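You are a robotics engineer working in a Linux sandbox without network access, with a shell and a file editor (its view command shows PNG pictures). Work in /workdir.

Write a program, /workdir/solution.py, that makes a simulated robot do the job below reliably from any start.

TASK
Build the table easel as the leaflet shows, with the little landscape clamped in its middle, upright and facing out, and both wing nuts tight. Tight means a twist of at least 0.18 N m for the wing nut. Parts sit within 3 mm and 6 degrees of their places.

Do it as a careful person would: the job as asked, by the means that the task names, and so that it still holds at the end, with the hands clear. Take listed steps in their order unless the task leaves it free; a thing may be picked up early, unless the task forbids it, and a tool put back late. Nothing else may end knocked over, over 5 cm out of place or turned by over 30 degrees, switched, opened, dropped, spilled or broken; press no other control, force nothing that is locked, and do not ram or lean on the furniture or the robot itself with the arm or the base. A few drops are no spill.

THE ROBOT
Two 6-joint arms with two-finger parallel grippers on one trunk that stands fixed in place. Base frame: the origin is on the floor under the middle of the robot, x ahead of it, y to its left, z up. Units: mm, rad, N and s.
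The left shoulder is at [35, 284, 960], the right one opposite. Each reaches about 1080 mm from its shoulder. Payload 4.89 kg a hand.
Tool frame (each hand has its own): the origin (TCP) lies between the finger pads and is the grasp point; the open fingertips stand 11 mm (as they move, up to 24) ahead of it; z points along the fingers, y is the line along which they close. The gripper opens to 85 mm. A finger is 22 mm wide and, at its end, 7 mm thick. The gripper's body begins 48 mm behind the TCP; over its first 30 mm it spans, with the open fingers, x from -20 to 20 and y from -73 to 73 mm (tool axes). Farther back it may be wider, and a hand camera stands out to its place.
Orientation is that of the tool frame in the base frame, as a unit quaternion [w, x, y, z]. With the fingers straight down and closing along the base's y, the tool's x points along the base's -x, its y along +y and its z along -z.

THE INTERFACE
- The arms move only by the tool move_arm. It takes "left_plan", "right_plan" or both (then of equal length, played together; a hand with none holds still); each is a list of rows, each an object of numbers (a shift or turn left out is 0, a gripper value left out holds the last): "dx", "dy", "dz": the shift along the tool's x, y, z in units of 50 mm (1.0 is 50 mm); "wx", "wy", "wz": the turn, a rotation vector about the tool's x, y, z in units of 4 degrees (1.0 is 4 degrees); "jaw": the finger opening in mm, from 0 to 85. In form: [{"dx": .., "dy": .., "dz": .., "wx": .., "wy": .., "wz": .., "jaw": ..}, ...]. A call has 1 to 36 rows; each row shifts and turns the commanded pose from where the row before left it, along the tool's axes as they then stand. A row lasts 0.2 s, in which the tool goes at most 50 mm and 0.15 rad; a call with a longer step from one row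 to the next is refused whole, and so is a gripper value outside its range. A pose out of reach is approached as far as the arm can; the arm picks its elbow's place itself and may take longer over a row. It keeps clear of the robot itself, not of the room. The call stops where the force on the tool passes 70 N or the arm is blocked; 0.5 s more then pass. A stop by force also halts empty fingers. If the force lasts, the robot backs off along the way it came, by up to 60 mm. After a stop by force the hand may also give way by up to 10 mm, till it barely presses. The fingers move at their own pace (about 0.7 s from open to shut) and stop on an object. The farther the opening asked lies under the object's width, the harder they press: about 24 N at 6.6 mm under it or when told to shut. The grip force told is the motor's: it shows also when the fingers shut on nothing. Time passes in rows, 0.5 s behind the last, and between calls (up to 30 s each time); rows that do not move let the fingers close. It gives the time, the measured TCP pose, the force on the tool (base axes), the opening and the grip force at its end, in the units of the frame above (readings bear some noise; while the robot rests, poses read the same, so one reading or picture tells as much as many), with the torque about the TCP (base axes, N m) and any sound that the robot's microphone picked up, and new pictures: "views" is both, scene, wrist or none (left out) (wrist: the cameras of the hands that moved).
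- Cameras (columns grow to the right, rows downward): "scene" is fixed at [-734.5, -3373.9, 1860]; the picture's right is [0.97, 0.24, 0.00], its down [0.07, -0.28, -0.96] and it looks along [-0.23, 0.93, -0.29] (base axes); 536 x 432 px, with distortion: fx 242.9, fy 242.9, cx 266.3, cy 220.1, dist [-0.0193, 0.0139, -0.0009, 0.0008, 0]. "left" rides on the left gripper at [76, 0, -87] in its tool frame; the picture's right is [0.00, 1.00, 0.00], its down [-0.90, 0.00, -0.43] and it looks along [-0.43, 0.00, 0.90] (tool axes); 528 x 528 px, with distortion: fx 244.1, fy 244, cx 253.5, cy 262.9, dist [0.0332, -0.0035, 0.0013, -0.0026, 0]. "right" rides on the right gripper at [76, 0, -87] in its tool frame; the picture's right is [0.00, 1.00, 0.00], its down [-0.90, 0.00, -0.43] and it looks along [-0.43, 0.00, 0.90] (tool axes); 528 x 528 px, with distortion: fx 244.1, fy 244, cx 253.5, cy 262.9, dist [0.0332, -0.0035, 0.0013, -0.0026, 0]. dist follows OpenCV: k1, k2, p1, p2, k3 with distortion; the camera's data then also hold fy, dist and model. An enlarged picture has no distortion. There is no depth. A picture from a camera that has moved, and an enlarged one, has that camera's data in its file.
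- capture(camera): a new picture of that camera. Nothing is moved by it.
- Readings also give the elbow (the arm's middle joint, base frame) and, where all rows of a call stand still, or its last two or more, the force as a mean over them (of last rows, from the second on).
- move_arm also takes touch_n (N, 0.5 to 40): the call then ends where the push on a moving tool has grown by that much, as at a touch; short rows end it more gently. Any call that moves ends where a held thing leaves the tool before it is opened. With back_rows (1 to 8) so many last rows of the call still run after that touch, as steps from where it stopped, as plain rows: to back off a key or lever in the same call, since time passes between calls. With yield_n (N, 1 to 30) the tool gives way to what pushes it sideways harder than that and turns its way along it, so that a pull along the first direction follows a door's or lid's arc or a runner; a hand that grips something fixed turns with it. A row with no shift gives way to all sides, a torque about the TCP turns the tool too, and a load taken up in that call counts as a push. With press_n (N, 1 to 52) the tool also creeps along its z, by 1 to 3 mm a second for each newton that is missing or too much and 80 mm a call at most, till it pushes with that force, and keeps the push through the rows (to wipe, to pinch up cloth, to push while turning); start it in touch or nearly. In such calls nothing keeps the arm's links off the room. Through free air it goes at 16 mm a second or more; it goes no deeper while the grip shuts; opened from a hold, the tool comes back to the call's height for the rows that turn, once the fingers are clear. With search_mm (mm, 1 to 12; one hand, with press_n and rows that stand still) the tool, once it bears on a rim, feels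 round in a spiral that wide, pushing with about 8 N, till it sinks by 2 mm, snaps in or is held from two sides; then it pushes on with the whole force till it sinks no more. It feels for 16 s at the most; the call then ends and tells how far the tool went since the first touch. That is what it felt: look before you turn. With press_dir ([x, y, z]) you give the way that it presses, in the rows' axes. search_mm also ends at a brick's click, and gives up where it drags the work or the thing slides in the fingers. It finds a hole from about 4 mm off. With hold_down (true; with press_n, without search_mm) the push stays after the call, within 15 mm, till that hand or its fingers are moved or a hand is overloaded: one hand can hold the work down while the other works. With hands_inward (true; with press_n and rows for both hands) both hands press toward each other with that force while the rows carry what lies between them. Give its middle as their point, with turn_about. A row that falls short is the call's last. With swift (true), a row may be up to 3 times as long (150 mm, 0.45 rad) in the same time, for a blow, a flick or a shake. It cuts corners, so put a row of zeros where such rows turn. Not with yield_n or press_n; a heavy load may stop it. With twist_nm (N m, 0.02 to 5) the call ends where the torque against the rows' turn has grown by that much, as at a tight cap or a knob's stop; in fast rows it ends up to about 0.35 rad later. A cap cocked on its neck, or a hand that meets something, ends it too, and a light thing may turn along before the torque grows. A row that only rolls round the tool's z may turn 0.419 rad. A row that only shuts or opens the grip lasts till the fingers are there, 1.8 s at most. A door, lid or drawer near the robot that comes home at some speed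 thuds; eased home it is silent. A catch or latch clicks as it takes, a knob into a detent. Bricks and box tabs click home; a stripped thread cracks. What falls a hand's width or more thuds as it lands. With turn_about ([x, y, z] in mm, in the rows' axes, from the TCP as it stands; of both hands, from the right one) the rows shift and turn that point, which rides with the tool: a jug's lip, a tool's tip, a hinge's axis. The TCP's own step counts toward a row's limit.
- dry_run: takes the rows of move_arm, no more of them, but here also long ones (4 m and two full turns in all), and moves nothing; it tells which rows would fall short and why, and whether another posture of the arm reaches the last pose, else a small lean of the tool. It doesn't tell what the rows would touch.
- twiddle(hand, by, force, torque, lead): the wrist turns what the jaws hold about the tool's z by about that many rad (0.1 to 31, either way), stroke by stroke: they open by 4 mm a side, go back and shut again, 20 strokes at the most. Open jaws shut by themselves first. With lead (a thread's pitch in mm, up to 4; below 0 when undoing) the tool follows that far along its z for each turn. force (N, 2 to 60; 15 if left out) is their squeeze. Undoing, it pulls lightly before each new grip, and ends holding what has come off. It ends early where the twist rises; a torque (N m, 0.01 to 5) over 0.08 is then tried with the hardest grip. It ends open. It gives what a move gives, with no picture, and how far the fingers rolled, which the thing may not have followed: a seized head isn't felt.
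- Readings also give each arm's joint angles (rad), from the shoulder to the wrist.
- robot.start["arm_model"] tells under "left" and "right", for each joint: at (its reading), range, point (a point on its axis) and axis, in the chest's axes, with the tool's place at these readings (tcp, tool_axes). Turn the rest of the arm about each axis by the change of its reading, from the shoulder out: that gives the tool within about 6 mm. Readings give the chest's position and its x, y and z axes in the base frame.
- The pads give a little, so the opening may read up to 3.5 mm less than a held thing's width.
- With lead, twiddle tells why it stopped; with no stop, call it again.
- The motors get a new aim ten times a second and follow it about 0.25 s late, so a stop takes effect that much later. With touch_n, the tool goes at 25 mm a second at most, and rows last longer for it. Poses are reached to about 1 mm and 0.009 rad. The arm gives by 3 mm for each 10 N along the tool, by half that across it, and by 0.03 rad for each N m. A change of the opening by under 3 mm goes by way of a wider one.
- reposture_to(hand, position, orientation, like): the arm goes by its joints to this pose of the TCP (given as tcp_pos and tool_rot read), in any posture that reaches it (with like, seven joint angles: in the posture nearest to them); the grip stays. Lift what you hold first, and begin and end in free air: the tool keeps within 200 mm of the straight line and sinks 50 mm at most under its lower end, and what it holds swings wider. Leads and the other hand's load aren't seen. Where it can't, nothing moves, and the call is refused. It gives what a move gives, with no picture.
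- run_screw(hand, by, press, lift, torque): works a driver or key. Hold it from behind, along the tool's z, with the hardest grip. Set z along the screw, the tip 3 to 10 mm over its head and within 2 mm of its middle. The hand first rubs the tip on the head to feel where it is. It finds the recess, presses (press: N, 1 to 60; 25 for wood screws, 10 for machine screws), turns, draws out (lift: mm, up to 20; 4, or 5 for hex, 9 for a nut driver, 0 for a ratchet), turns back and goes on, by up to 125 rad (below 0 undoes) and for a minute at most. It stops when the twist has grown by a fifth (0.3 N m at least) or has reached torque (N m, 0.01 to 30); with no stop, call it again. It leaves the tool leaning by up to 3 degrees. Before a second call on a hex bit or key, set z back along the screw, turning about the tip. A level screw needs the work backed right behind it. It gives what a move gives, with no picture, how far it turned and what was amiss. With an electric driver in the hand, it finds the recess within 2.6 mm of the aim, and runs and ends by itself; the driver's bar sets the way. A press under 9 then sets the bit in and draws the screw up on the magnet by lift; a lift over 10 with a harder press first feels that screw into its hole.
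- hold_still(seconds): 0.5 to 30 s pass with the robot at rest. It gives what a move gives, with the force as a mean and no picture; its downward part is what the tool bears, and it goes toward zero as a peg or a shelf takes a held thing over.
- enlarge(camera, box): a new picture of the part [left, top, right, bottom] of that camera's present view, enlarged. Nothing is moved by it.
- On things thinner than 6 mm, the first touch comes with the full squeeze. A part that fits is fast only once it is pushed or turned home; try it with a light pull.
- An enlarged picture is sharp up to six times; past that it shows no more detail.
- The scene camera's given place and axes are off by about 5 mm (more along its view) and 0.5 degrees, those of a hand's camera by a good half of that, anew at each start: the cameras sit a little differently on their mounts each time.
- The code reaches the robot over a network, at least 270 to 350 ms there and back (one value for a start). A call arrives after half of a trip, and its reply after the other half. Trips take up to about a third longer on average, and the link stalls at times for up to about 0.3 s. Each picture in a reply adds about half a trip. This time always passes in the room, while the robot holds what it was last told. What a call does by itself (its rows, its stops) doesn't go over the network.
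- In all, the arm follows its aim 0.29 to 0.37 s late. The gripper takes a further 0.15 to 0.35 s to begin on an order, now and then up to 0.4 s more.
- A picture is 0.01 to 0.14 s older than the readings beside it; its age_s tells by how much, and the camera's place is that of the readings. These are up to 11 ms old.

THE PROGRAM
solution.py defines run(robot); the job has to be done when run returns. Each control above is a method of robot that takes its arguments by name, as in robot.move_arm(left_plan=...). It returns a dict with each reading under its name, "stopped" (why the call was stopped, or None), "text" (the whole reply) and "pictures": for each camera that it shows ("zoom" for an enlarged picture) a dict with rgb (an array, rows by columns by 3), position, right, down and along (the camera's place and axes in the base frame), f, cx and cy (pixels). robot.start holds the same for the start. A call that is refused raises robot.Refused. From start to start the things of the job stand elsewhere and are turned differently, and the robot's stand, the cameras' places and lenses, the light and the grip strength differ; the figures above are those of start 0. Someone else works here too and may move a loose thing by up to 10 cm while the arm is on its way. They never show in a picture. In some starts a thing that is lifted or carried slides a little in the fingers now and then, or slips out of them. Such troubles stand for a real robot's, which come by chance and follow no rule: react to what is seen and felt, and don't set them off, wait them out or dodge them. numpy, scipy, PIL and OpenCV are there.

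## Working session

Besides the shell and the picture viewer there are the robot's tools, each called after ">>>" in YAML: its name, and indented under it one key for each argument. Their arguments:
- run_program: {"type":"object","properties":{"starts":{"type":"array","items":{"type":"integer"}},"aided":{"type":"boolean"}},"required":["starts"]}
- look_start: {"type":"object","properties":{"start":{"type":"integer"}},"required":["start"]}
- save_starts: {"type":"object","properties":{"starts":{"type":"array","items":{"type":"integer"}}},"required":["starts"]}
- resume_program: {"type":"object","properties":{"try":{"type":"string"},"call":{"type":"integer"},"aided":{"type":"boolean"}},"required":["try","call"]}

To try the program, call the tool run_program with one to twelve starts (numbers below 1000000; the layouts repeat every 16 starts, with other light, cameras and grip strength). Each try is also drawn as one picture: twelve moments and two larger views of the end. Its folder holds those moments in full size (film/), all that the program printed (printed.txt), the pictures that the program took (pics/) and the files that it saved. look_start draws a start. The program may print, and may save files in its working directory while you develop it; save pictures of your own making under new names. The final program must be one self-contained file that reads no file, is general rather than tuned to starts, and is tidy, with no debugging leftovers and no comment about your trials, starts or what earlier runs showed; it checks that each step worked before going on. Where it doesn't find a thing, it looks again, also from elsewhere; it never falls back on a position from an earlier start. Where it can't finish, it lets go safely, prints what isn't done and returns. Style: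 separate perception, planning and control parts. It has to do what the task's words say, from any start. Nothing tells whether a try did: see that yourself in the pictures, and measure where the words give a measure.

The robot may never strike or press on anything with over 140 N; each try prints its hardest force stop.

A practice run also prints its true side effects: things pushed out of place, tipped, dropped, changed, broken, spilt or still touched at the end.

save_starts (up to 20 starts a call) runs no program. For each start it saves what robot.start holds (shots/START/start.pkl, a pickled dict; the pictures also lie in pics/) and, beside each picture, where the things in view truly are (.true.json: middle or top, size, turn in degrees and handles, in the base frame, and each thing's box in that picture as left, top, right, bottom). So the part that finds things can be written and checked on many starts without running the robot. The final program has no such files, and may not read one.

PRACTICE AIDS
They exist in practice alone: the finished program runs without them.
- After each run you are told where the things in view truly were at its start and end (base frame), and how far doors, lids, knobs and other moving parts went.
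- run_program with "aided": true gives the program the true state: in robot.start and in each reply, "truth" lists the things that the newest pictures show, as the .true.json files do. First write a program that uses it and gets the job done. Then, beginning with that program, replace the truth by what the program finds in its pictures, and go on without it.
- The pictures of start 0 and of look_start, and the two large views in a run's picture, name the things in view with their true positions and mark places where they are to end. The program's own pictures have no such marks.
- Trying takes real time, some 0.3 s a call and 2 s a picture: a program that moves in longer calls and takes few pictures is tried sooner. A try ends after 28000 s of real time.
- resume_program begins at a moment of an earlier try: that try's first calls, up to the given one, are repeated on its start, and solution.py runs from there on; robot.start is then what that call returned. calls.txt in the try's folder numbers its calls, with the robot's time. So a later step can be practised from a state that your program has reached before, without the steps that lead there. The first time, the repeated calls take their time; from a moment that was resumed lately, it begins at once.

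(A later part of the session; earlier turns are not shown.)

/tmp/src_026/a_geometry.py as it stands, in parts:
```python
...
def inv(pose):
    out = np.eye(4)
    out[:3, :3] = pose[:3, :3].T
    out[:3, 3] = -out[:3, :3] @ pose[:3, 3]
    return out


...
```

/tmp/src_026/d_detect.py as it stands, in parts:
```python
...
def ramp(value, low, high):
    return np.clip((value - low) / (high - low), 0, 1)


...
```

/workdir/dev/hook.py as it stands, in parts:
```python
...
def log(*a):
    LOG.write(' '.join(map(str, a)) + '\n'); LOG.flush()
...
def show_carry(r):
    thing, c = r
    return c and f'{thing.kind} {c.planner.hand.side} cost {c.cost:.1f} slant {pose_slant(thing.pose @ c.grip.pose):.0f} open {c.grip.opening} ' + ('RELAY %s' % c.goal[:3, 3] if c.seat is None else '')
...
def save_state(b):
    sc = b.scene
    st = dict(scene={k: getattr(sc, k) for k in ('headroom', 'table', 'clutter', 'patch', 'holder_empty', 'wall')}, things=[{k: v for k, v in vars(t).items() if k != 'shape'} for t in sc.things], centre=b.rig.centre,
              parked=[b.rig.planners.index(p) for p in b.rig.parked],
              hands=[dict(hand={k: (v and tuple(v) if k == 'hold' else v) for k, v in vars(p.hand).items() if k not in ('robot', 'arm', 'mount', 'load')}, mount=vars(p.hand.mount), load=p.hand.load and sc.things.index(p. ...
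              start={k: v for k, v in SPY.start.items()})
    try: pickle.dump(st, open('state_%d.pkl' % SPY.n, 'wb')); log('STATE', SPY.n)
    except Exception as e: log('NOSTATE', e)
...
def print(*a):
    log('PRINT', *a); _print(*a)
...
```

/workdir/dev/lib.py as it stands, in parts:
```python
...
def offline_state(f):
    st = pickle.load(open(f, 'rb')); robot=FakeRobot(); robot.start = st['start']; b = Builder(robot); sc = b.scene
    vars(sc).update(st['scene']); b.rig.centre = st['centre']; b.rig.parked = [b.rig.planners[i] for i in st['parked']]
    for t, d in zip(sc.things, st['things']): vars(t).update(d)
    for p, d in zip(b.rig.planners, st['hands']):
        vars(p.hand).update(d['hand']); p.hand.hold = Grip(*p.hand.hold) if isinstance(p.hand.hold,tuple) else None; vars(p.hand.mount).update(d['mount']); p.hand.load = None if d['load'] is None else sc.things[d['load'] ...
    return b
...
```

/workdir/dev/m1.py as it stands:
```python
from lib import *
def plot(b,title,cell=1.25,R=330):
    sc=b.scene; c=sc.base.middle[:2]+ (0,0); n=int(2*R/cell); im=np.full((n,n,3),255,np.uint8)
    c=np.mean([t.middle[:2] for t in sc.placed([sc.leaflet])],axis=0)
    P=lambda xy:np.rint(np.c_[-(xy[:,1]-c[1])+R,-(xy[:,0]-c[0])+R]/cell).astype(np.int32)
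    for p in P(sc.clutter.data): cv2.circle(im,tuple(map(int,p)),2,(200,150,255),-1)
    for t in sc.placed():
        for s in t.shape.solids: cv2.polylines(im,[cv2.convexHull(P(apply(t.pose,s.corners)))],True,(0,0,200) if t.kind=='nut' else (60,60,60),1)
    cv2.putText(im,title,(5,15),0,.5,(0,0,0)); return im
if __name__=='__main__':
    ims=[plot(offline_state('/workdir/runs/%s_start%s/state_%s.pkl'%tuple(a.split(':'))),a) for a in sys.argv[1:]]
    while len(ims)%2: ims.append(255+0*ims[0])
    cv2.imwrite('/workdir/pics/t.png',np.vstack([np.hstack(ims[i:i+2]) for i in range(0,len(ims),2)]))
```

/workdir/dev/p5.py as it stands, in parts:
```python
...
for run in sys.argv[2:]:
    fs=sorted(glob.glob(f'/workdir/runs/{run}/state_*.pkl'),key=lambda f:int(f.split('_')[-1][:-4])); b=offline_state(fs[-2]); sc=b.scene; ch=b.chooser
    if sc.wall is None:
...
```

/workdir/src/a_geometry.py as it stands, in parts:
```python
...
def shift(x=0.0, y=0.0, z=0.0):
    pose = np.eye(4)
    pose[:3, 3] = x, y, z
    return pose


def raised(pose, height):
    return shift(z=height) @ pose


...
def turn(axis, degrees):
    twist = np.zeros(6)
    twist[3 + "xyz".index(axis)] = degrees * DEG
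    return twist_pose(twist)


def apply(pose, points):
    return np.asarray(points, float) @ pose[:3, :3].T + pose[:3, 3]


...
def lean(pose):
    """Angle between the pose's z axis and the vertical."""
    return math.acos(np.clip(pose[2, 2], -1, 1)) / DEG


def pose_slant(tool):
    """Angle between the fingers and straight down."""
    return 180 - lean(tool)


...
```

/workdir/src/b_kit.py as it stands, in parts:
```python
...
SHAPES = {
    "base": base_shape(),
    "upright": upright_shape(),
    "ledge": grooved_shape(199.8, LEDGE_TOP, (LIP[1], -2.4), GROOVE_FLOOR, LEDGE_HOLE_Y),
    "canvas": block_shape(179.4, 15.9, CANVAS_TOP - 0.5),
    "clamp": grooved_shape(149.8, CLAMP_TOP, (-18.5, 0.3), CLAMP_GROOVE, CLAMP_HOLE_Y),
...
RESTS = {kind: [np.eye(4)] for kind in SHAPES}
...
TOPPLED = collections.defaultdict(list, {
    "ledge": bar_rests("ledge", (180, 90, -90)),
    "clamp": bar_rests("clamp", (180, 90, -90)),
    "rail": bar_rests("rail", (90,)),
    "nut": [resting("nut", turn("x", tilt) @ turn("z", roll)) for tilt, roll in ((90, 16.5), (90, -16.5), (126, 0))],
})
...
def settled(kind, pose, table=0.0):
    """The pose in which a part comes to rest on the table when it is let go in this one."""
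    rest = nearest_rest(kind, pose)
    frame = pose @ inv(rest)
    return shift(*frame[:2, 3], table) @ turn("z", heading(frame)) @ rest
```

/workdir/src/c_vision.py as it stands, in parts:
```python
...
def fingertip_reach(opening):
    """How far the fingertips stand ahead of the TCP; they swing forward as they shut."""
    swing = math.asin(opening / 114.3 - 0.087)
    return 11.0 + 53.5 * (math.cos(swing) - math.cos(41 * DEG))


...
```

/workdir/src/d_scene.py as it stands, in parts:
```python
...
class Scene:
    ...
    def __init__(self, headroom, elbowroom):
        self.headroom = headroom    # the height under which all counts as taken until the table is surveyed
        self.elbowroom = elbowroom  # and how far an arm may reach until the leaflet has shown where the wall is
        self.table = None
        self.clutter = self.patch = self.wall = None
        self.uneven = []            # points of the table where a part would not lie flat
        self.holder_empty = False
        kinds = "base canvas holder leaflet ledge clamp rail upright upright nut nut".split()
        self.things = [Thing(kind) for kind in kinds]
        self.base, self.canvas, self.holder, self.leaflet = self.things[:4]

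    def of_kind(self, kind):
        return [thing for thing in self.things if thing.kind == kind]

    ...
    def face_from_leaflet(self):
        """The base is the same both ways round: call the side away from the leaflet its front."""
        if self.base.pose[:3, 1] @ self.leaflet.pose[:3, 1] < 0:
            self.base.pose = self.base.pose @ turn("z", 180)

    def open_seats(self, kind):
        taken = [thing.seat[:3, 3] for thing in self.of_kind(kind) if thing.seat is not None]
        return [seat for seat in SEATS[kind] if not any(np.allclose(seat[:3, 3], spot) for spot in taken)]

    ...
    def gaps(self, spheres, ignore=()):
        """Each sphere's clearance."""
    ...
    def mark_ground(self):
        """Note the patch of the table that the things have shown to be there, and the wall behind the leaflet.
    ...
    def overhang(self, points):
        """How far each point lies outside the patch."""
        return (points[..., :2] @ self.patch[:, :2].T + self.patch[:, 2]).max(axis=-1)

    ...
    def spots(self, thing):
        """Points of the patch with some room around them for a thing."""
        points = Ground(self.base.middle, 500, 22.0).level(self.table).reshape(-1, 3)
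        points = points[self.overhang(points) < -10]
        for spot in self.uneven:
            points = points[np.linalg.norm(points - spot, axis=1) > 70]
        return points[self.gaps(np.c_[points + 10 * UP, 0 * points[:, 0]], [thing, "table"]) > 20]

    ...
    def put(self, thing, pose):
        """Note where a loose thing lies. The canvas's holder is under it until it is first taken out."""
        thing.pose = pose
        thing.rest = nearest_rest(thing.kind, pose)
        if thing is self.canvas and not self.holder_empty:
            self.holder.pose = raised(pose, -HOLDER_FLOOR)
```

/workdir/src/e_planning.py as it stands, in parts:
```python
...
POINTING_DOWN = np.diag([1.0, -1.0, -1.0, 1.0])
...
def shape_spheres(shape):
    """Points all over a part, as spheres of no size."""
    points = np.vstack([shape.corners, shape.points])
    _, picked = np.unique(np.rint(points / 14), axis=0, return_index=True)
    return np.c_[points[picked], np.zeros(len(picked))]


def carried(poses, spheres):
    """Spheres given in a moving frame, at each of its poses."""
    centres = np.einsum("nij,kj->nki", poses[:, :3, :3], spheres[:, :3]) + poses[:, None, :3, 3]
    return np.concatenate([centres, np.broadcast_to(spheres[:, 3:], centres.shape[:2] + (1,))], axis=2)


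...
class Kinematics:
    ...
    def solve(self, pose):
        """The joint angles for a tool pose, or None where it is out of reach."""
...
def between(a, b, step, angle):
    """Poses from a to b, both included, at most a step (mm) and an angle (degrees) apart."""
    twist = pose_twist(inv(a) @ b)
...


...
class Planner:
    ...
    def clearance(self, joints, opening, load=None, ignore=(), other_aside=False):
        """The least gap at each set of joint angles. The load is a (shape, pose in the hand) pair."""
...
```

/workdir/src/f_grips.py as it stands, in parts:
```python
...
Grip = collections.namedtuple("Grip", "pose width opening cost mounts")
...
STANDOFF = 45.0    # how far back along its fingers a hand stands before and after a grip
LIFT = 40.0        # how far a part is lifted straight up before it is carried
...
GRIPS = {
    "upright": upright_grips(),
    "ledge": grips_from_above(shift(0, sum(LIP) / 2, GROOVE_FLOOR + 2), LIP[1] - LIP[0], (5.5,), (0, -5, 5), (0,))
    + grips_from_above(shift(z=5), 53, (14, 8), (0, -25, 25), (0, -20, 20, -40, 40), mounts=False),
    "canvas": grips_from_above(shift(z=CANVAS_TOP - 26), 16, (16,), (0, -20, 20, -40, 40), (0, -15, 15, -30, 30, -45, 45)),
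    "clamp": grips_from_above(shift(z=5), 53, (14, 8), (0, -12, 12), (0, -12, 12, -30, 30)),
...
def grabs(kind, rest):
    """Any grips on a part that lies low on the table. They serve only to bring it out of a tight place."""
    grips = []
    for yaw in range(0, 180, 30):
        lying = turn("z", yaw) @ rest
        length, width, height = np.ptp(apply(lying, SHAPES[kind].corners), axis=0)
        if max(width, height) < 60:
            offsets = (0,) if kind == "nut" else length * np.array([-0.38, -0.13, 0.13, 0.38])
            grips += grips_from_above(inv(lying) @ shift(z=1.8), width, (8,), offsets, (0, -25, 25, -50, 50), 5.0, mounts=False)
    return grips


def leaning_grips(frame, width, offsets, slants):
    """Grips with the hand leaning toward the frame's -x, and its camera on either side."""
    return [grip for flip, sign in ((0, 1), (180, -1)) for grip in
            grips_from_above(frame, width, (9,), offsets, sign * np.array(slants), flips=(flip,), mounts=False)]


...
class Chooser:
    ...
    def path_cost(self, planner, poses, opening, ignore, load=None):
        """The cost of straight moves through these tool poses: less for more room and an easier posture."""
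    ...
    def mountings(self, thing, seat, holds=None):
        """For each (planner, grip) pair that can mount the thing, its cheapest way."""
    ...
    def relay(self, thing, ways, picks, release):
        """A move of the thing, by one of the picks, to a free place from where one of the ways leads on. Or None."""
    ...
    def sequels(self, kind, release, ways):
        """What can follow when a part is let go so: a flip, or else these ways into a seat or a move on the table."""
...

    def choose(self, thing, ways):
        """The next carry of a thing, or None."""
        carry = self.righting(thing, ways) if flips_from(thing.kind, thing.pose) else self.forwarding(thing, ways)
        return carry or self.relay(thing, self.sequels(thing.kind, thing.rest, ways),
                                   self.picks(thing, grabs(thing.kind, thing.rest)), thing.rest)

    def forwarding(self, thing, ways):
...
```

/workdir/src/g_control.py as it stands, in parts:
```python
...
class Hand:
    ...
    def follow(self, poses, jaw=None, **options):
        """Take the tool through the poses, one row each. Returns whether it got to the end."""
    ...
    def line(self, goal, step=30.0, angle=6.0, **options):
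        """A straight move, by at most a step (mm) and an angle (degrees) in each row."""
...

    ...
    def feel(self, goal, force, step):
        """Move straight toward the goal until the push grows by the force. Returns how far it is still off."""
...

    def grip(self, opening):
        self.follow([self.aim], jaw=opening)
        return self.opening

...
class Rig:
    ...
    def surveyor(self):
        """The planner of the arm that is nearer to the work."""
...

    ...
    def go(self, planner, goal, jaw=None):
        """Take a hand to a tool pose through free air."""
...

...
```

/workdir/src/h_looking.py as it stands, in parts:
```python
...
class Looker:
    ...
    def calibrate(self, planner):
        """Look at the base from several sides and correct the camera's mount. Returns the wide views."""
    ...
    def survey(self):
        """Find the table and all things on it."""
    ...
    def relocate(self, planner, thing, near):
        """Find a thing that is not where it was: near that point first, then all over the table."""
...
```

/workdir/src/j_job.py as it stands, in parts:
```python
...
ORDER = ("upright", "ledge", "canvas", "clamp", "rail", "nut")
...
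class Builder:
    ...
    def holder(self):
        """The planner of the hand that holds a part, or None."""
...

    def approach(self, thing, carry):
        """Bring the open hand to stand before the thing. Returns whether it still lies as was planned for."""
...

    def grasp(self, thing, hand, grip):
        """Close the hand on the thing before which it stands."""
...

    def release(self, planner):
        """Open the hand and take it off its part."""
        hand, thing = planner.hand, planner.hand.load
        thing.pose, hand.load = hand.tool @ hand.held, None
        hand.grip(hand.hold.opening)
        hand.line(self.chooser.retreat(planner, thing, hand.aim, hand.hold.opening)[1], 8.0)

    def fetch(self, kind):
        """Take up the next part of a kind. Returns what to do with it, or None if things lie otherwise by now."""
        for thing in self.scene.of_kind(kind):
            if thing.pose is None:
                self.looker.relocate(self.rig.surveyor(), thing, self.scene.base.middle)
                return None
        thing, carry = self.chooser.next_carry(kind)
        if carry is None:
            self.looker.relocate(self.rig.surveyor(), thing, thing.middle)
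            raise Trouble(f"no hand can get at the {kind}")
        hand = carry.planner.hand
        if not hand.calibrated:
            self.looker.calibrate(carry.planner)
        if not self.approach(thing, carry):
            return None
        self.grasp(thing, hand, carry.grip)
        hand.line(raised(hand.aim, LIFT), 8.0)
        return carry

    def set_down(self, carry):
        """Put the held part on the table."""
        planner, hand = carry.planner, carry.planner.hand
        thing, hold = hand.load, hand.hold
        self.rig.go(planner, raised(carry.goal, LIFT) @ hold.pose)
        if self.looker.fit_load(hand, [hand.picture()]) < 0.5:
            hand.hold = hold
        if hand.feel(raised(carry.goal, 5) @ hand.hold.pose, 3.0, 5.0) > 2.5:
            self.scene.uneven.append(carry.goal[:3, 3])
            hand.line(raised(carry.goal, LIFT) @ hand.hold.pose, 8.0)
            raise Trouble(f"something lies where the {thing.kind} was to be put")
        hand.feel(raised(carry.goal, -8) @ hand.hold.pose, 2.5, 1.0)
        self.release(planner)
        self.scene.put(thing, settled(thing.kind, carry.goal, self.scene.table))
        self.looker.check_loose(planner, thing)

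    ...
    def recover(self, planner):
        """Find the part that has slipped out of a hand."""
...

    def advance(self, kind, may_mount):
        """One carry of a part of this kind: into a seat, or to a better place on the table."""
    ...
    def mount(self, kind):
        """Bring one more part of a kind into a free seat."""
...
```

```bash
cd /workdir && export OMP_NUM_THREADS=1 && python3 - <<'E'
def sub(f,a,b):
    s=open(f).read(); assert s.count(a)==1,(f,a,s.count(a)); open(f,'w').write(s.replace(a,b))
sub('src/f_grips.py','''            offsets = (0,) if kind == "nut" else length * np.array([-0.38, -0.13, 0.13, 0.38])
''','''            offsets = length * np.array([-0.38, -0.13, 0.13, 0.38])
''')
sub('src/f_grips.py','''def leaning_grips(''','''def presses(rest):
    """Ways to set the edge of the shut fingertips on a nut's hub or on a wing, so as to drag it."""
    corners, grips = apply(rest, SHAPES["nut"].corners), []
    for cost, spot in zip((0, 1, 1), apply(rest, [(0, 0, 5.5), (13, 0, 12), (-13, 0, 12)])):
        top = corners[np.linalg.norm((corners - spot)[:, :2], axis=1) < 8, 2].max()
        for yaw, tilt, flip in itertools.product(range(0, 360, 30), (15, 30, 45, 58), (0, 180)):
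            pose = (shift(*spot[:2], top) @ turn("z", yaw) @ POINTING_DOWN @ turn("y", tilt)
                    @ shift(-8, 0, -fingertip_reach(0)) @ turn("z", flip))
            grips.append(Grip(inv(rest) @ pose, 0.0, 0.0, 8 + cost + tilt / 30, False))
    return grips


def leaning_grips(''')
sub('src/f_grips.py','''        return carry or self.relay(thing, self.sequels(thing.kind, thing.rest, ways),
                                   self.picks(thing, grabs(thing.kind, thing.rest)), thing.rest)
''','''        if carry or thing.kind == "nut":
            return carry or self.dragging(thing)
        picks = self.picks(thing, grabs(thing.kind, thing.rest))
        return self.relay(thing, self.sequels(thing.kind, thing.rest, ways), picks, thing.rest)

    def dragging(self, nut):
        """The cheapest way to drag a nut that cannot be gripped to where it has more room. Or None."""
        scene, picks, drags = self.scene, self.picks(nut, presses(nut.rest)), []
        for bearing, distance in itertools.product(range(0, 360, 30), (50, 100)):
            goal = shift(*apply(turn("z", bearing), (distance, 0, 0))) @ nut.pose
            path = np.array(between(nut.pose, goal, 5.0, 180))
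            rooms = scene.gaps(carried(path, shape_spheres(nut.shape)), [nut, "table"]).min(axis=1)
            if rooms.min() < min(rooms[0], 3.0) - 1.0 or scene.overhang(goal[:3, 3]) > -10:
                continue
            for pick in picks:
                cost = self.path_cost(pick.planner, [nut.pose @ pick.grip.pose, goal @ pick.grip.pose], 0.0, [nut])
                drags.append(pick._replace(cost=pick.cost + cost + 8 * ramp(rooms[-1], 60, 0), goal=goal))
        return min((drag for drag in drags if drag.cost < math.inf), key=first, default=None)
''')
sub('src/g_control.py','''    def grip(self, opening):''','''    def wipe(self, way, force):
        """Bear down with a force on what is under the fingers, and move along this level vector."""
        path = between(self.aim, shift(*way) @ self.aim, 5.0, 180)
        self.follow(path[:1] * 4 + path, press_n=force, press_dir=(-self.aim[2, :3]).tolist())
        self.aim, self.doubt = self.tool, 4.0

    def grip(self, opening):''')
sub('src/j_job.py','''    def release(self, planner):''','''    def drag(self, thing, carry):
        """Set the shut fingertips on the thing before which they stand, and draw it along the table."""
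        hand, tool = carry.planner.hand, thing.pose @ carry.grip.pose
        if hand.feel(raised(tool, 3), 3.0, 4.0) < 5.0:
            hand.feel(raised(tool, -6), 2.0, 1.0)
            hand.wipe((carry.goal - thing.pose)[:3, 3], 5.0)
        hand.line(raised(hand.aim @ shift(z=-STANDOFF), 5), 8.0)
        self.looker.relocate(carry.planner, thing, carry.goal[:3, 3])

    def release(self, planner):''')
sub('src/j_job.py','''            return None
        self.grasp(thing, hand, carry.grip)
''','''            return None
        if not carry.grip.opening:
            return self.drag(thing, carry)
        self.grasp(thing, hand, carry.grip)
''')
E
cat > dev/p6.py <<'E'
from m1 import *
rng=np.random.default_rng(int(sys.argv[1])); marks=[]
for run in sys.argv[2:]:
    fs=sorted(glob.glob(f'/workdir/runs/{run}/state_*.pkl'),key=lambda f:int(f.split('_')[-1][:-4])); b=offline_state(fs[-2]); sc=b.scene; ch=b.chooser
    if sc.wall is None:
        s0=offline_state(fs[0]).scene; s0.mark_ground(); sc.wall=s0.wall
    th=next(t for t in sc.of_kind('nut') if t.seat is None); base=sc.base; ways=ch.mountings(th,sc.open_seats('nut')[0])
    for k in range(12):
        while 1:
            rest=(RESTS['nut']*2+TOPPLED['nut'])[rng.integers(5)]
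            pose=base.pose@shift(*rng.uniform(-130,130,2))@turn('z',rng.uniform(0,360))@rest
            g=min(s.clearance(apply(inv(base.pose)@pose,th.shape.corners)).min() for s in base.shape.solids)
            if 0.3<g<3: break
        sc.put(th,pose); t0=time.time(); out='%s %s %d:'%(run[9:],np.rint(apply(inv(base.pose),th.middle)[:2]),round(lean(rest)))
        for _ in range(5):
            c=ch.choose(th,ways)
            if c is None: out+=' NONE'; break
            if c.seat is not None: out+=' mount'; break
            sc.put(th,settled('nut',c.goal,sc.table)); out+=' %s%s t%d %s'%('relay' if c.grip.opening else 'DRAG',c.planner.hand.side[0],pose_slant(c.goal@c.grip.pose),np.rint(apply(inv(base.pose),th.middle)[:2]))
        print(out,'%.0fs'%(time.time()-t0),flush=True)
E
(python3 dev/p6.py 0 031_start1 026_start7 > /tmp/a.out 2>&1 &  python3 dev/p6.py 1 031_start11 024_start14 > /tmp/b.out 2>&1; wait); cat /tmp/a.out /tmp/b.out | sed 's/\. */ /g; s/\[ */[/g'
```

```text
1 [119 -96 ] 126: DRAGr t15 [153 -190 ] relayr t63 [-13 -180 ] mount 14s
1 [84 111 ] 126: DRAGr t30 [116 149 ] relayl t36 [-224 86 ] relayl t50 [44 -177 ] mount 10s
1 [-126 73 ] 126: DRAGr t30 [-173 56 ] relayl t36 [-224 86 ] relayl t50 [44 -177 ] mount 12s
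1 [-71 -98 ] 0: DRAGr t15 [-135 -174 ] mount 7s
1 [-80 -99 ] 0: DRAGr t15 [-144 -176 ] mount 8s
1 [29 -30 ] 0: NONE 5s
1 [-60 45 ] 0: DRAGl t15 [-28 83 ] relayl t25 [-190 -149 ] mount 7s
1 [-48 -27 ] 126: NONE 5s
1 [-126 57 ] 126: DRAGr t45 [-175 66 ] relayl t36 [-224 86 ] relayl t50 [44 -177 ] mount 11s
1 [-71 70 ] 90: DRAGl t30 [-24 87 ] DRAGl t15 [8 126 ] relayl t51 [14 -179 ] mount 12s
1 [-111 -103 ] 90: relayr t61 [130 -184 ] mount 6s
1 [54 -41 ] 90: DRAGr t30 [-10 -118 ] relayr t61 [82 -171 ] mount 7s
7 [-66 97 ] 126: relayl t36 [79 -135 ] relayr t61 [39 -190 ] mount 5s
7 [-4 -37 ] 90: DRAGr t30 [-20 -136 ] relayr t61 [-19 -228 ] mount 10s
7 [-126 25 ] 126: DRAGr t30 [-175 33 ] relayr t24 [-150 -240 ] relayr t61 [116 -195 ] mount 12s
7 [12 -34 ] 0: DRAGr t30 [-4 -133 ] mount 5s
7 [-43 30 ] 0: NONE 3s
7 [121 -61 ] 126: DRAGr t15 [199 -124 ] relayr t36 [-150 -240 ] relayr t61 [116 -195 ] mount 10s
7 [39 -34 ] 0: DRAGr t30 [-24 -112 ] mount 5s
7 [78 -111 ] 126: DRAGr t15 [15 -188 ] relayr t63 [-21 -228 ] mount 12s
7 [-62 72 ] 90: NONE 4s
7 [113 94 ] 0: DRAGr t30 [190 31 ] mount 3s
7 [122 -45 ] 0: DRAGr t30 [200 -108 ] mount 5s
7 [79 -97 ] 90: relayr t61 [116 -195 ] mount 2s
11 [94 98 ] 0: relayr t25 [318 -160 ] mount 1s
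11 [-65 69 ] 126: DRAGr t30 [-20 92 ] DRAGr t30 [6 135 ] DRAGr t30 [4 85 ] DRAGr t30 [6 135 ] DRAGr t30 [4 85 ] 24s
11 [-70 89 ] 0: DRAGr t58 [-20 87 ] DRAGr t30 [7 129 ] relayr t25 [318 -160 ] mount 12s
11 [8 29 ] 0: DRAGr t45 [-42 31 ] DRAGr t45 [-16 73 ] DRAGr t30 [11 116 ] relayr t25 [284 106 ] mount 16s
11 [-123 83 ] 90: DRAGr t30 [-173 85 ] DRAGr t15 [-196 129 ] DRAGr t15 [-173 85 ] DRAGr t15 [-196 129 ] DRAGr t15 [-173 85 ] 28s
11 [116 -39 ] 90: DRAGr t30 [166 -41 ] DRAGr t15 [168 9 ] DRAGr t15 [166 -41 ] DRAGr t15 [168 9 ] DRAGr t15 [166 -41 ] 49s
11 [-112 -86 ] 90: DRAGr t30 [-156 -110 ] relayr t62 [298 -184 ] mount 19s
11 [-119 83 ] 90: DRAGr t30 [-203 137 ] relayr t40 [300 -95 ] mount 9s
11 [119 -60 ] 126: DRAGr t15 [204 -114 ] relayr t36 [166 -61 ] DRAGr t15 [168 -11 ] DRAGr t15 [170 39 ] DRAGr t15 [168 -11 ] 32s
11 [-49 39 ] 90: DRAGr t45 [-22 81 ] relayr t27 [299 -95 ] mount 7s
11 [119 -74 ] 90: DRAGr t15 [204 -127 ] relayr t62 [298 -184 ] mount 8s
11 [-121 -102 ] 90: DRAGr t30 [-171 -101 ] relayr t50 [280 -73 ] mount 13s
14 [78 101 ] 90: NONE 3s
14 [-65 -101 ] 0: DRAGr t58 [-36 -197 ] relayr t25 [216 -112 ] mount 5s
14 [103 102 ] 126: DRAGr t30 [139 68 ] DRAGr t30 [154 20 ] DRAGr t30 [165 69 ] relayr t63 [239 -211 ] mount 16s
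14 [118 85 ] 90: DRAGr t30 [155 50 ] relayr t51 [219 -201 ] mount 7s
14 [-68 53 ] 0: NONE 2s
14 [-93 -112 ] 126: DRAGr t58 [-20 -180 ] relayl t12 [-174 -22 ] relayr t61 [232 -253 ] mount 36s
14 [-122 -93 ] 90: DRAGl t15 [-171 -82 ] DRAGr t45 [-207 -47 ] DRAGr t30 [-196 1 ] relayr t61 [232 -253 ] mount 35s
14 [105 111 ] 126: DRAGr t15 [142 77 ] DRAGr t30 [156 29 ] DRAGr t30 [142 77 ] DRAGr t30 [156 29 ] DRAGr t30 [142 77 ] 14s
14 [121 -66 ] 0: DRAGr t15 [218 -89 ] mount 4s
14 [18 37 ] 126: NONE 2s
14 [-47 32 ] 0: DRAGr t45 [1 47 ] DRAGr t45 [-48 58 ] DRAGr t45 [0 73 ] DRAGr t45 [-49 84 ] DRAGr t45 [0 73 ] 16s
14 [58 49 ] 0: NONE 2s
```

```bash
cd /workdir && export OMP_NUM_THREADS=1 && python3 - <<'E'
def sub(f,a,b):
    s=open(f).read(); assert s.count(a)==1,(f,a,s.count(a)); open(f,'w').write(s.replace(a,b))
sub('src/f_grips.py','''            offsets = length * np.array([-0.38, -0.13, 0.13, 0.38])
''','''            offsets = (0,) if kind == "nut" else length * np.array([-0.38, -0.13, 0.13, 0.38])
''')
sub('src/f_grips.py','''        if carry or thing.kind == "nut":
            return carry or self.dragging(thing)
        picks = self.picks(thing, grabs(thing.kind, thing.rest))
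        return self.relay(thing, self.sequels(thing.kind, thing.rest, ways), picks, thing.rest)
''','''        carry = carry or self.relay(thing, self.sequels(thing.kind, thing.rest, ways),
                                    self.picks(thing, grabs(thing.kind, thing.rest)), thing.rest)
        return self.dragging(thing) if carry is None and thing.kind == "nut" else carry
''')
sub('src/f_grips.py','''            for pick in picks:
                cost = self.path_cost(pick.planner, [nut.pose @ pick.grip.pose, goal @ pick.grip.pose], 0.0, [nut])
                drags.append(pick._replace(cost=pick.cost + cost + 8 * ramp(rooms[-1], 60, 0), goal=goal))
''','''            cramped = 8 * ramp(rooms[-1], 90, 0) + sum(8 * ramp(math.dist(spot, goal[:3, 3]), 50, 0) for spot in scene.shunned)
            for pick in picks:
                cost = self.path_cost(pick.planner, [nut.pose @ pick.grip.pose, goal @ pick.grip.pose], 0.0, [nut])
                drags.append(pick._replace(cost=pick.cost + cost + cramped, goal=goal))
''')
sub('src/d_scene.py',"self.uneven = []            # points of the table where a part would not lie flat","self.shunned = []           # points of the table where a part would not lie flat or could not be gripped")
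sub('src/d_scene.py',"in self.uneven","in self.shunned")
sub('src/j_job.py',"self.scene.uneven","self.scene.shunned")
sub('src/j_job.py',"""        if hand.feel(raised(tool, 3), 3.0, 4.0) < 5.0:""","""        self.scene.shunned.append(thing.middle)
        if hand.feel(raised(tool, 3), 3.0, 4.0) < 5.0:""")
sub('dev/p6.py',"sc.put(th,settled(","sc.shunned+=[] if c.grip.opening else [th.middle]; sc.put(th,settled(")
sub('dev/p6.py',"sc.put(th,pose);","sc.put(th,pose); sc.shunned=[];")
E
(python3 dev/p6.py 0 031_start1 026_start7 > /tmp/a.out 2>&1 &  python3 dev/p6.py 1 031_start11 024_start14 > /tmp/b.out 2>&1; wait); cat /tmp/a.out /tmp/b.out | sed 's/\. */ /g; s/\[ */[/g' | grep -v mount; cat /tmp/a.out /tmp/b.out | grep -c mount
cat > dev/e9.py <<'E'
# build up to the rail, then let nuts fall beside the base and go on with the job
b.looker.survey(); b.scene.face_from_leaflet(); sc = b.scene
rng = np.random.default_rng(int(abs(b.rig.centre[0] * 10)))
for kind in ORDER[:-1]:
    while sc.open_seats(kind): b.mount(kind)
def truth(at):
    ts = sorted([t for t in robot.truth if t['name'] == 'wing nut'], key=lambda t: np.linalg.norm(np.array(t['centre'][:2]) - at[:2]))
    return ts and {k: ts[0][k] for k in ('centre', 'yaw', 'tilt')}
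def believed(th):
    return th.pose is not None and ('in base', apply(inv(sc.base.pose), th.middle), 'mid', th.middle, 'lean %.0f' % lean(th.pose))
def plant(th, aim):
    picks = [p for p in b.chooser.picks(th, GRIPS['nut']) if p.planner.hand.calibrated]
    if not picks: return False
    c = picks[0]; pl, hand = c.planner, c.planner.hand
    for _ in range(3):
        if b.approach(th, c): break
    b.grasp(th, hand, c.grip)
    try:
        hand.line(raised(hand.aim, 40), 8.0)
        best = None
        for _ in range(4000):
            p = np.array(aim) + rng.normal(size=3) * (12, 12, 8)
            g = sc.base.pose @ shift(*p) @ turn('z', rng.uniform(0, 360)) @ POINTING_DOWN @ turn('y', rng.uniform(-58, 58))
            q = pl.arm.solve(g); d = np.linalg.norm(p - aim)
            if q is not None and (best is None or d < best[0]) and pl.clearance(q, 30.0, (th.shape, hand.held), other_aside=True)[0] > 3 and b.chooser.path_cost(pl, [g, g @ shift(z=-45)], 30.0, []) < 1e9: best = d, g
        b.rig.go(pl, best[1] @ shift(z=-45)); hand.line(best[1], 8.0)
    except Slipped: log('RESULT real slip')
    at = hand.tool @ hand.held; hand.load = None
    hand.grip(28); hand.line(hand.aim @ shift(z=-45), 8.0)
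    try: b.looker.relocate(pl, th, at[:3, 3])
    finally: log('RESULT dropped nut 0 0 call', robot.n, 'truth', truth(at[:3, 3]), 'believed', believed(th)); save_state(b)
    return True
def free(th):
    ways = b.chooser.mountings(th, sc.open_seats('nut')[0])
    for _ in range(8):
        if th.pose is None: b.looker.relocate(b.rig.surveyor(), th, sc.base.middle)
        carry = b.chooser.choose(th, ways)
        log('RESULT plan', show_carry((th, carry)))
        if carry is None: return False
        if carry.seat is not None: return True
        hand = carry.planner.hand
        try:
            if not hand.calibrated: b.looker.calibrate(carry.planner)
            if not b.approach(th, carry): pass
            elif not carry.grip.opening: b.drag(th, carry)
            else: b.grasp(th, hand, carry.grip); hand.line(raised(hand.aim, LIFT), 8.0); b.set_down(carry)
        except Slipped:
            log('RESULT slipped'); b.recover(carry.planner)
        except Trouble as e:
            log('RESULT trouble', e)
            if b.holder(): b.advance(th.kind, False)
        log('RESULT after call', robot.n, 'truth', th.pose is not None and truth(th.middle), 'believed', believed(th)); save_state(b)
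k = 0
for aim in ((20, -42, 35), (-55, -65, 35), (120, -20, 35), (-20, -42, 35), (55, -60, 35)):
    try:
        th = sc.of_kind('nut')[k]
        if not (plant(th, aim) and free(th)): k += 1
    except (Trouble, TypeError) as e:
        log('RESULT trouble', e); k += 1
    if k > 1 or b.holder(): break
E
./mk.sh '{"script":"/workdir/dev/e9.py"}' && python3 dev/smoke.py
```

```text
1 [29 -30 ] 0: NONE 5s
1 [-48 -27 ] 126: NONE 5s
7 [-43 30 ] 0: NONE 6s
7 [-62 72 ] 90: NONE 6s
14 [78 101 ] 90: NONE 5s
14 [-68 53 ] 0: NONE 4s
14 [-122 -93 ] 90: relayr t50 [-223 -56 ] relayr t25 [-223 -56 ] relayr t25 [-223 -56 ] relayr t25 [-223 -56 ] relayr t25 [-223 -56 ] 45s
14 [18 37 ] 126: NONE 3s
14 [58 49 ] 0: NONE 3s
39
<run_path>.NoWay: the left arm was short of its aim
calls 2 cpu 1 real 0
```

>>> run_program:
  starts: [3,10,6,8]
  aided: true

```text
start 3: the program ran to its end; ended at 1565 s after 296 calls; force stops 0; side effects: none; picture: runs/033_start3/film.png
truly, at the start (base frame, mm): easel base middle [541.0, -512.0, 741.0], turned 94.0 degrees; easel upright middle [406.0, -341.0, 727.0], turned -90.0 degrees; easel upright middle [364.0, -264.0, 727.0], turned -87.0 degrees; dark easel ledge middle [341.0, -492.0, 735.0], turned -100.0 degrees; little landscape middle [547.0, -777.0, 791.0], turned -72.0 degrees; pale easel clamp middle [437.0, -741.0, 732.0], turned -93.0 degrees; head rail middle [311.0, -695.0, 727.0], turned 86.0 degrees; wing nut middle [248.0, -798.0, 729.0], turned 80.0 degrees; wing nut middle [371.0, -705.0, 729.0], turned 122.0 degrees; brass thumb nut middle [289.0, -936.0, 735.0], turned -90.0 degrees; brass thumb nut middle [289.0, -883.0, 735.0], turned -90.0 degrees; fibre washer middle [289.0, -988.0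, 739.0], turned -90.0 degrees; orange oil study middle [386.0, -978.0, 776.0], turned -90.0 degrees; fittings board middle [289.0, -963.0, 728.0], turned -90.0 degrees; fibre washer middle [289.0, -1038.0, 739.0], turned -90.0 degrees; green oil study middle [422.0, -978.0, 776.0], turned -90.0 degrees
truly, at the end (base frame, mm): easel base middle [419.0, -540.0, 741.0], turned 146.0 degrees; easel upright middle [465.0, -570.0, 859.0], turned -34.0 degrees; easel upright middle [373.0, -509.0, 859.0], turned -34.0 degrees; dark easel ledge middle [514.0, -502.0, 762.0], turned -83.0 degrees; little landscape middle [547.0, -777.0, 791.0], turned -72.0 degrees; pale easel clamp middle [438.0, -747.0, 732.0], turned -95.0 degrees; head rail middle [311.0, -695.0, 727.0], turned 86.0 degrees; wing nut middle [248.0, -798.0, 729.0], turned 80.0 degrees; wing nut middle [371.0, -705.0, 729.0], turned 122.0 degrees; green oil study middle [422.0, -978.0, 776.0], turned -90.0 degrees; orange oil study middle [386.0, -978.0, 776.0], turned -90.0 degrees; purple oil study middle [458.0, -978.0, 776.0], turned -90.0 degrees; red oil study middle [494.0, -978.0, 776.0], turned -90.0 degrees; blue oil study middle [530.0, -978.0, 776.0], turned -90.0 degrees; brass thumb nut middle [289.0, -883.0, 735.0], turned -90.0 degrees; brass thumb nut middle [289.0, -936.0, 735.0], turned -90.0 degrees
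the ledge slipped out of the fingers
the base is lost
something lies where the ledge was to be put
the ledge is lost
the ledge is lost
the ledge is lost
the ledge is lost
<run_path>.Trouble: the ledge could not be mounted
calls 296 cpu 1032 real 2372

start 10: the program ran to its end; ended at 991 s after 306 calls; force stops 0; side effects: te nut0 is still touched; picture: runs/033_start10/film.png
truly, at the start (base frame, mm): easel base middle [691.0, 38.0, 741.0], turned -36.0 degrees; easel upright middle [544.0, 121.0, 727.0], turned -46.0 degrees; easel upright middle [544.0, 223.0, 727.0], turned -41.0 degrees; dark easel ledge middle [555.0, -95.0, 735.0], turned 140.0 degrees; little landscape middle [930.0, -62.0, 791.0], turned -38.0 degrees; pale easel clamp middle [812.0, -142.0, 732.0], turned -45.0 degrees; head rail middle [777.0, -249.0, 727.0], turned -65.0 degrees; wing nut middle [835.0, -65.0, 729.0], turned -88.0 degrees; wing nut middle [656.0, -247.0, 729.0], turned 67.0 degrees; leaflet middle [904.0, 210.0, 853.0], turned -42.0 degrees; brass thumb nut middle [829.0, -349.0, 735.0], turned -45.0 degrees; brass thumb nut middle [866.0, -387.0, 735.0], turned -45.0 degrees
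truly, at the end (base frame, mm): easel base middle [691.0, 39.0, 741.0], turned -35.0 degrees; easel upright middle [646.0, 70.0, 859.0], turned -35.0 degrees; easel upright middle [736.0, 7.0, 859.0], turned -35.0 degrees; dark easel ledge middle [686.0, 31.0, 797.0], turned -35.0 degrees; little landscape middle [679.0, 23.0, 863.0], turned 145.0 degrees; pale easel clamp middle [685.0, 29.0, 933.0], turned -35.0 degrees; head rail middle [692.0, 38.0, 978.0], turned 145.0 degrees; wing nut middle [565.0, -63.0, 770.0], turned 122.0 degrees; wing nut middle [688.0, -3.0, 732.0], turned 52.0 degrees; canvas holder middle [930.0, -62.0, 730.0], turned -38.0 degrees; brass thumb nut middle [829.0, -349.0, 735.0], turned -45.0 degrees; leaflet middle [904.0, 210.0, 853.0], turned -42.0 degrees; brass thumb nut middle [866.0, -387.0, 735.0], turned -45.0 degrees
the upright does not go in
calls 306 cpu 299 real 1367

start 6: the program ran to its end; ended at 1003 s after 304 calls; force stops 0; side effects: none; picture: runs/033_start6/film.png
truly, at the start (base frame, mm): easel base middle [700.0, 43.0, 741.0], turned -49.0 degrees; easel upright middle [522.0, 101.0, 727.0], turned -47.0 degrees; easel upright middle [511.0, 196.0, 727.0], turned -50.0 degrees; dark easel ledge middle [570.0, -55.0, 735.0], turned -52.0 degrees; little landscape middle [909.0, -76.0, 791.0], turned -26.0 degrees; pale easel clamp middle [791.0, -173.0, 732.0], turned -44.0 degrees; head rail middle [719.0, -233.0, 727.0], turned 144.0 degrees; wing nut middle [563.0, -169.0, 729.0], turned 2.0 degrees; wing nut middle [867.0, -304.0, 729.0], turned -24.0 degrees; brass thumb nut middle [829.0, -349.0, 735.0], turned -45.0 degrees; brass thumb nut middle [866.0, -387.0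, 735.0], turned -45.0 degrees; fittings board middle [885.0, -406.0, 728.0], turned -45.0 degrees; fibre washer middle [903.0, -424.0, 739.0], turned -45.0 degrees; orange oil study middle [965.0, -348.0, 776.0], turned -45.0 degrees; green oil study middle [990.0, -322.0, 776.0], turned -45.0 degrees; fibre washer middle [938.0, -459.0, 739.0], turned -45.0 degrees
truly, at the end (base frame, mm): easel base middle [699.0, 40.0, 741.0], turned -48.0 degrees; easel upright middle [662.0, 81.0, 860.0], turned -48.0 degrees; easel upright middle [736.0, -1.0, 860.0], turned -48.0 degrees; dark easel ledge middle [693.0, 34.0, 797.0], turned -48.0 degrees; little landscape middle [684.0, 26.0, 863.0], turned -48.0 degrees; pale easel clamp middle [691.0, 32.0, 932.0], turned -48.0 degrees; head rail middle [699.0, 40.0, 978.0], turned -48.0 degrees; wing nut middle [688.0, 0.0, 732.0], turned 46.0 degrees; wing nut middle [662.0, 29.0, 732.0], turned -126.0 degrees; canvas holder middle [909.0, -76.0, 730.0], turned -26.0 degrees; leaflet middle [905.0, 209.0, 853.0], turned -57.0 degrees; brass thumb nut middle [829.0, -349.0, 735.0], turned -45.0 degrees; purple oil study middle [1015.0, -297.0, 776.0], turned -45.0 degrees; red oil study middle [1041.0, -272.0, 776.0], turned -45.0 degrees; green oil study middle [990.0, -322.0, 776.0], turned -45.0 degrees; blue oil study middle [1066.0, -246.0, 776.0], turned -45.0 degrees
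calls 304 cpu 489 real 1556

start 8: the program ran to its end; ended at 1390 s after 397 calls; force stops 3, the hardest at 98 N; side effects: none; picture: runs/033_start8/film.png
truly, at the start (base frame, mm): easel base middle [524.0, -506.0, 741.0], turned -91.0 degrees; easel upright middle [448.0, -367.0, 727.0], turned -90.0 degrees; easel upright middle [481.0, -297.0, 727.0], turned -99.0 degrees; dark easel ledge middle [325.0, -508.0, 735.0], turned 108.0 degrees; little landscape middle [578.0, -719.0, 791.0], turned -89.0 degrees; pale easel clamp middle [474.0, -724.0, 732.0], turned 87.0 degrees; head rail middle [377.0, -763.0, 727.0], turned -99.0 degrees; wing nut middle [316.0, -820.0, 729.0], turned 18.0 degrees; wing nut middle [302.0, -720.0, 729.0], turned 124.0 degrees; brass thumb nut middle [339.0, -936.0, 735.0], turned -90.0 degrees; brass thumb nut middle [339.0, -883.0, 735.0], turned -90.0 degrees; fibre washer middle [339.0, -988.0, 739.0], turned -90.0 degrees; fittings board middle [339.0, -963.0, 728.0], turned -90.0 degrees; fibre washer middle [339.0, -1038.0, 739.0], turned -90.0 degrees; orange oil study middle [436.0, -978.0, 776.0], turned -90.0 degrees; green oil study middle [472.0, -978.0, 776.0], turned -90.0 degrees
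truly, at the end (base frame, mm): easel base middle [499.0, -447.0, 741.0], turned -138.0 degrees; easel upright middle [457.0, -484.0, 860.0], turned 42.0 degrees; easel upright middle [539.0, -410.0, 860.0], turned -138.0 degrees; dark easel ledge middle [493.0, -441.0, 797.0], turned -138.0 degrees; little landscape middle [484.0, -432.0, 863.0], turned -138.0 degrees; pale easel clamp middle [490.0, -439.0, 933.0], turned -138.0 degrees; head rail middle [498.0, -447.0, 978.0], turned 42.0 degrees; leaflet middle [774.0, -478.0, 853.0], turned -78.0 degrees
the right arm was stopped in row 15 (right hand): the force on the tool passed its limit at 98 N (the readings are from after the stop); the commanded pose is now the measured one
the right arm was stopped in row 11 (right hand): the force on the tool passed its limit at 86 N (the readings are from after the stop); the commanded pose is now the measured one
calls 397 cpu 546 real 1986
```

```bash
cd /workdir; for s in 3 10 6 8; do echo == $s; grep -E "RESULT|Traceback|Error|PRINT" runs/033_start$s/log.txt | cut -c7-220 | sed "s/'//g; s/array//g; s/  */ /g; s/\.0\b//g; s/believed//; s/centre: //"; done
```

```text
== 3
the ledge slipped out of the fingers
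the base is lost
something lies where the ledge was to be put
the ledge is lost
the ledge is lost
the ledge is lost
the ledge is lost
ack (most recent call last):
<run_path>.Trouble: the ledge could not be mounted
calls 296 cpu 1032 real 2372
== 10
the upright does not go in
 dropped nut 0 0 call 269 truth {[688, -3, 732], yaw: 52, tilt: 29}  False
 trouble the nut is lost
 dropped nut 0 0 call 286 truth {[636, 17, 729], yaw: -164, tilt: 0}  (in base, ([-34.3, -50.4, 10.3]), mid, ([634.7, 16.9, 730.1]), lean 0)
 plan nut left cost 8.6 slant 25 open 30.171281292110198 RELAY [565.6 -65. 720.4]
 after call 300 truth {[565, -65, 729], yaw: 122, tilt: 0}  (in base, ([ -44.7, -157.2, 10.3]), mid, ([565.5, -65.1, 730.2]), lean 0)
 plan nut right cost 0 slant 0 open 31 
 trouble NoneType object is not subscriptable
calls 306 cpu 299 real 1367
== 6
 dropped nut 0 0 call 176 truth {[688, 0, 732], yaw: 46, tilt: 27}  False
 trouble the nut is lost
 dropped nut 0 0 call 194 truth {[622, 30, 729], yaw: 63, tilt: 0}  (in base, ([-44.6, -64.6, 9.7]), mid, ([622.1, 29.5, 728.9]), lean 0)
 plan nut right cost 4.4 slant 25 open 25 RELAY [ 815.9 -284.2 719.2]
 after call 207 truth {[816, -283, 729], yaw: 0, tilt: 0}  (in base, ([ 317.7, -130.5, 9.7]), mid, ([ 816.4, -283.3, 729. ]), lean 0)
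 plan nut right cost 0.8 slant 0 open 31 
 dropped nut 0 0 call 244 truth {[766, -65, 730], yaw: 124, tilt: 8}  (in base, ([122.6, -21.4, 9.7]), mid, ([766.4, -65.5, 728.9]), lean 0)
 plan nut right cost 5.6 slant 25 open 31 RELAY [ 815.9 -284.2 719.2]
 after call 257 truth {[815, -284, 729], yaw: 0, tilt: 0}  (in base, ([ 318.2, -131.9, 9.7]), mid, ([ 815.6, -284.6, 728.9]), lean 0)
 plan nut right cost 0.8 slant 0 open 31 
 dropped nut 0 0 call 304 truth {[662, 29, 732], yaw: -126, tilt: 46}  False
 trouble the nut is lost
calls 304 cpu 489 real 1556
== 8
 dropped nut 0 0 call 205 truth {[487, -521, 731], yaw: 175, tilt: 20}  False
 trouble the nut is lost
 dropped nut 0 0 call 220 truth {[471, -467, 729], yaw: 149, tilt: 0}  (in base, ([ 15.9, -38.7, 9.8]), mid, ([ 486.1, -522.2, 729.3]), lean 0)
 plan nut left cost 17 slant 45 open 0 RELAY [ 442.8 -497.2 719.6]
 after call 250 truth {[471, -467, 729], yaw: 149, tilt: 0}  (in base, ([-38.9, -53.5, 9.4]), mid, ([ 470.3, -466.2, 729.3]), lean 0)
 plan nut right cost 13.3 slant 25 open 30.171281292110198 RELAY [ 463.5 -807.4 719.6]
 after call 265 truth {[462, -807, 729], yaw: -22, tilt: 0}  (in base, ([301.1, -60.7, 9.5]), mid, ([ 461.2, -806.1, 729.5]), lean 0)
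 plan nut right cost 0.4 slant 0 open 31 
 dropped nut 0 0 call 280 truth {[502, -630, 730], yaw: -90, tilt: 4}  (in base, ([124.8, -20.4, 9.4]), mid, ([ 502.5, -630.1, 729.3]), lean 0)
 plan nut right cost 3.4 slant 25 open 31 RELAY [ 485.5 -719.4 719.6]
 after call 293 truth {[486, -721, 729], yaw: 170, tilt: 0}  (in base, ([216. , -36.1, 9.5]), mid, ([ 486.2, -721.2, 729.4]), lean 0)
 plan nut right cost 0.3 slant 0 open 31 
 dropped nut 0 0 call 308 truth {[481, -485, 729], yaw: 6, tilt: 0}  (in base, ([-20. , -42.4, 9.4]), mid, ([ 481.2, -485.2, 729.3]), lean 0)
 plan nut right cost 17.8 slant 30 open 0 RELAY [ 437.9 -510.2 719.6]
 after call 318 truth {[486, -484, 730], yaw: 7, tilt: 5}  (in base, ([-21.2, -38. , 9.4]), mid, ([ 485.7, -483.9, 729.3]), lean 0)
 plan nut right cost 19.1 slant 45 open 0 RELAY [ 442.4 -508.9 719.6]
the right arm was stopped in row 15 (right hand): the force on the tool passed its limit at 98 N (the readings are from after the stop); the commanded pose is now the measured one
 trouble the nut is lost
 after call 363 truth False  False
the right arm was stopped in row 11 (right hand): the force on the tool passed its limit at 86 N (the readings are from after the stop); the commanded pose is now the measured one
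 trouble the nut is lost
calls 397 cpu 546 real 1986
```

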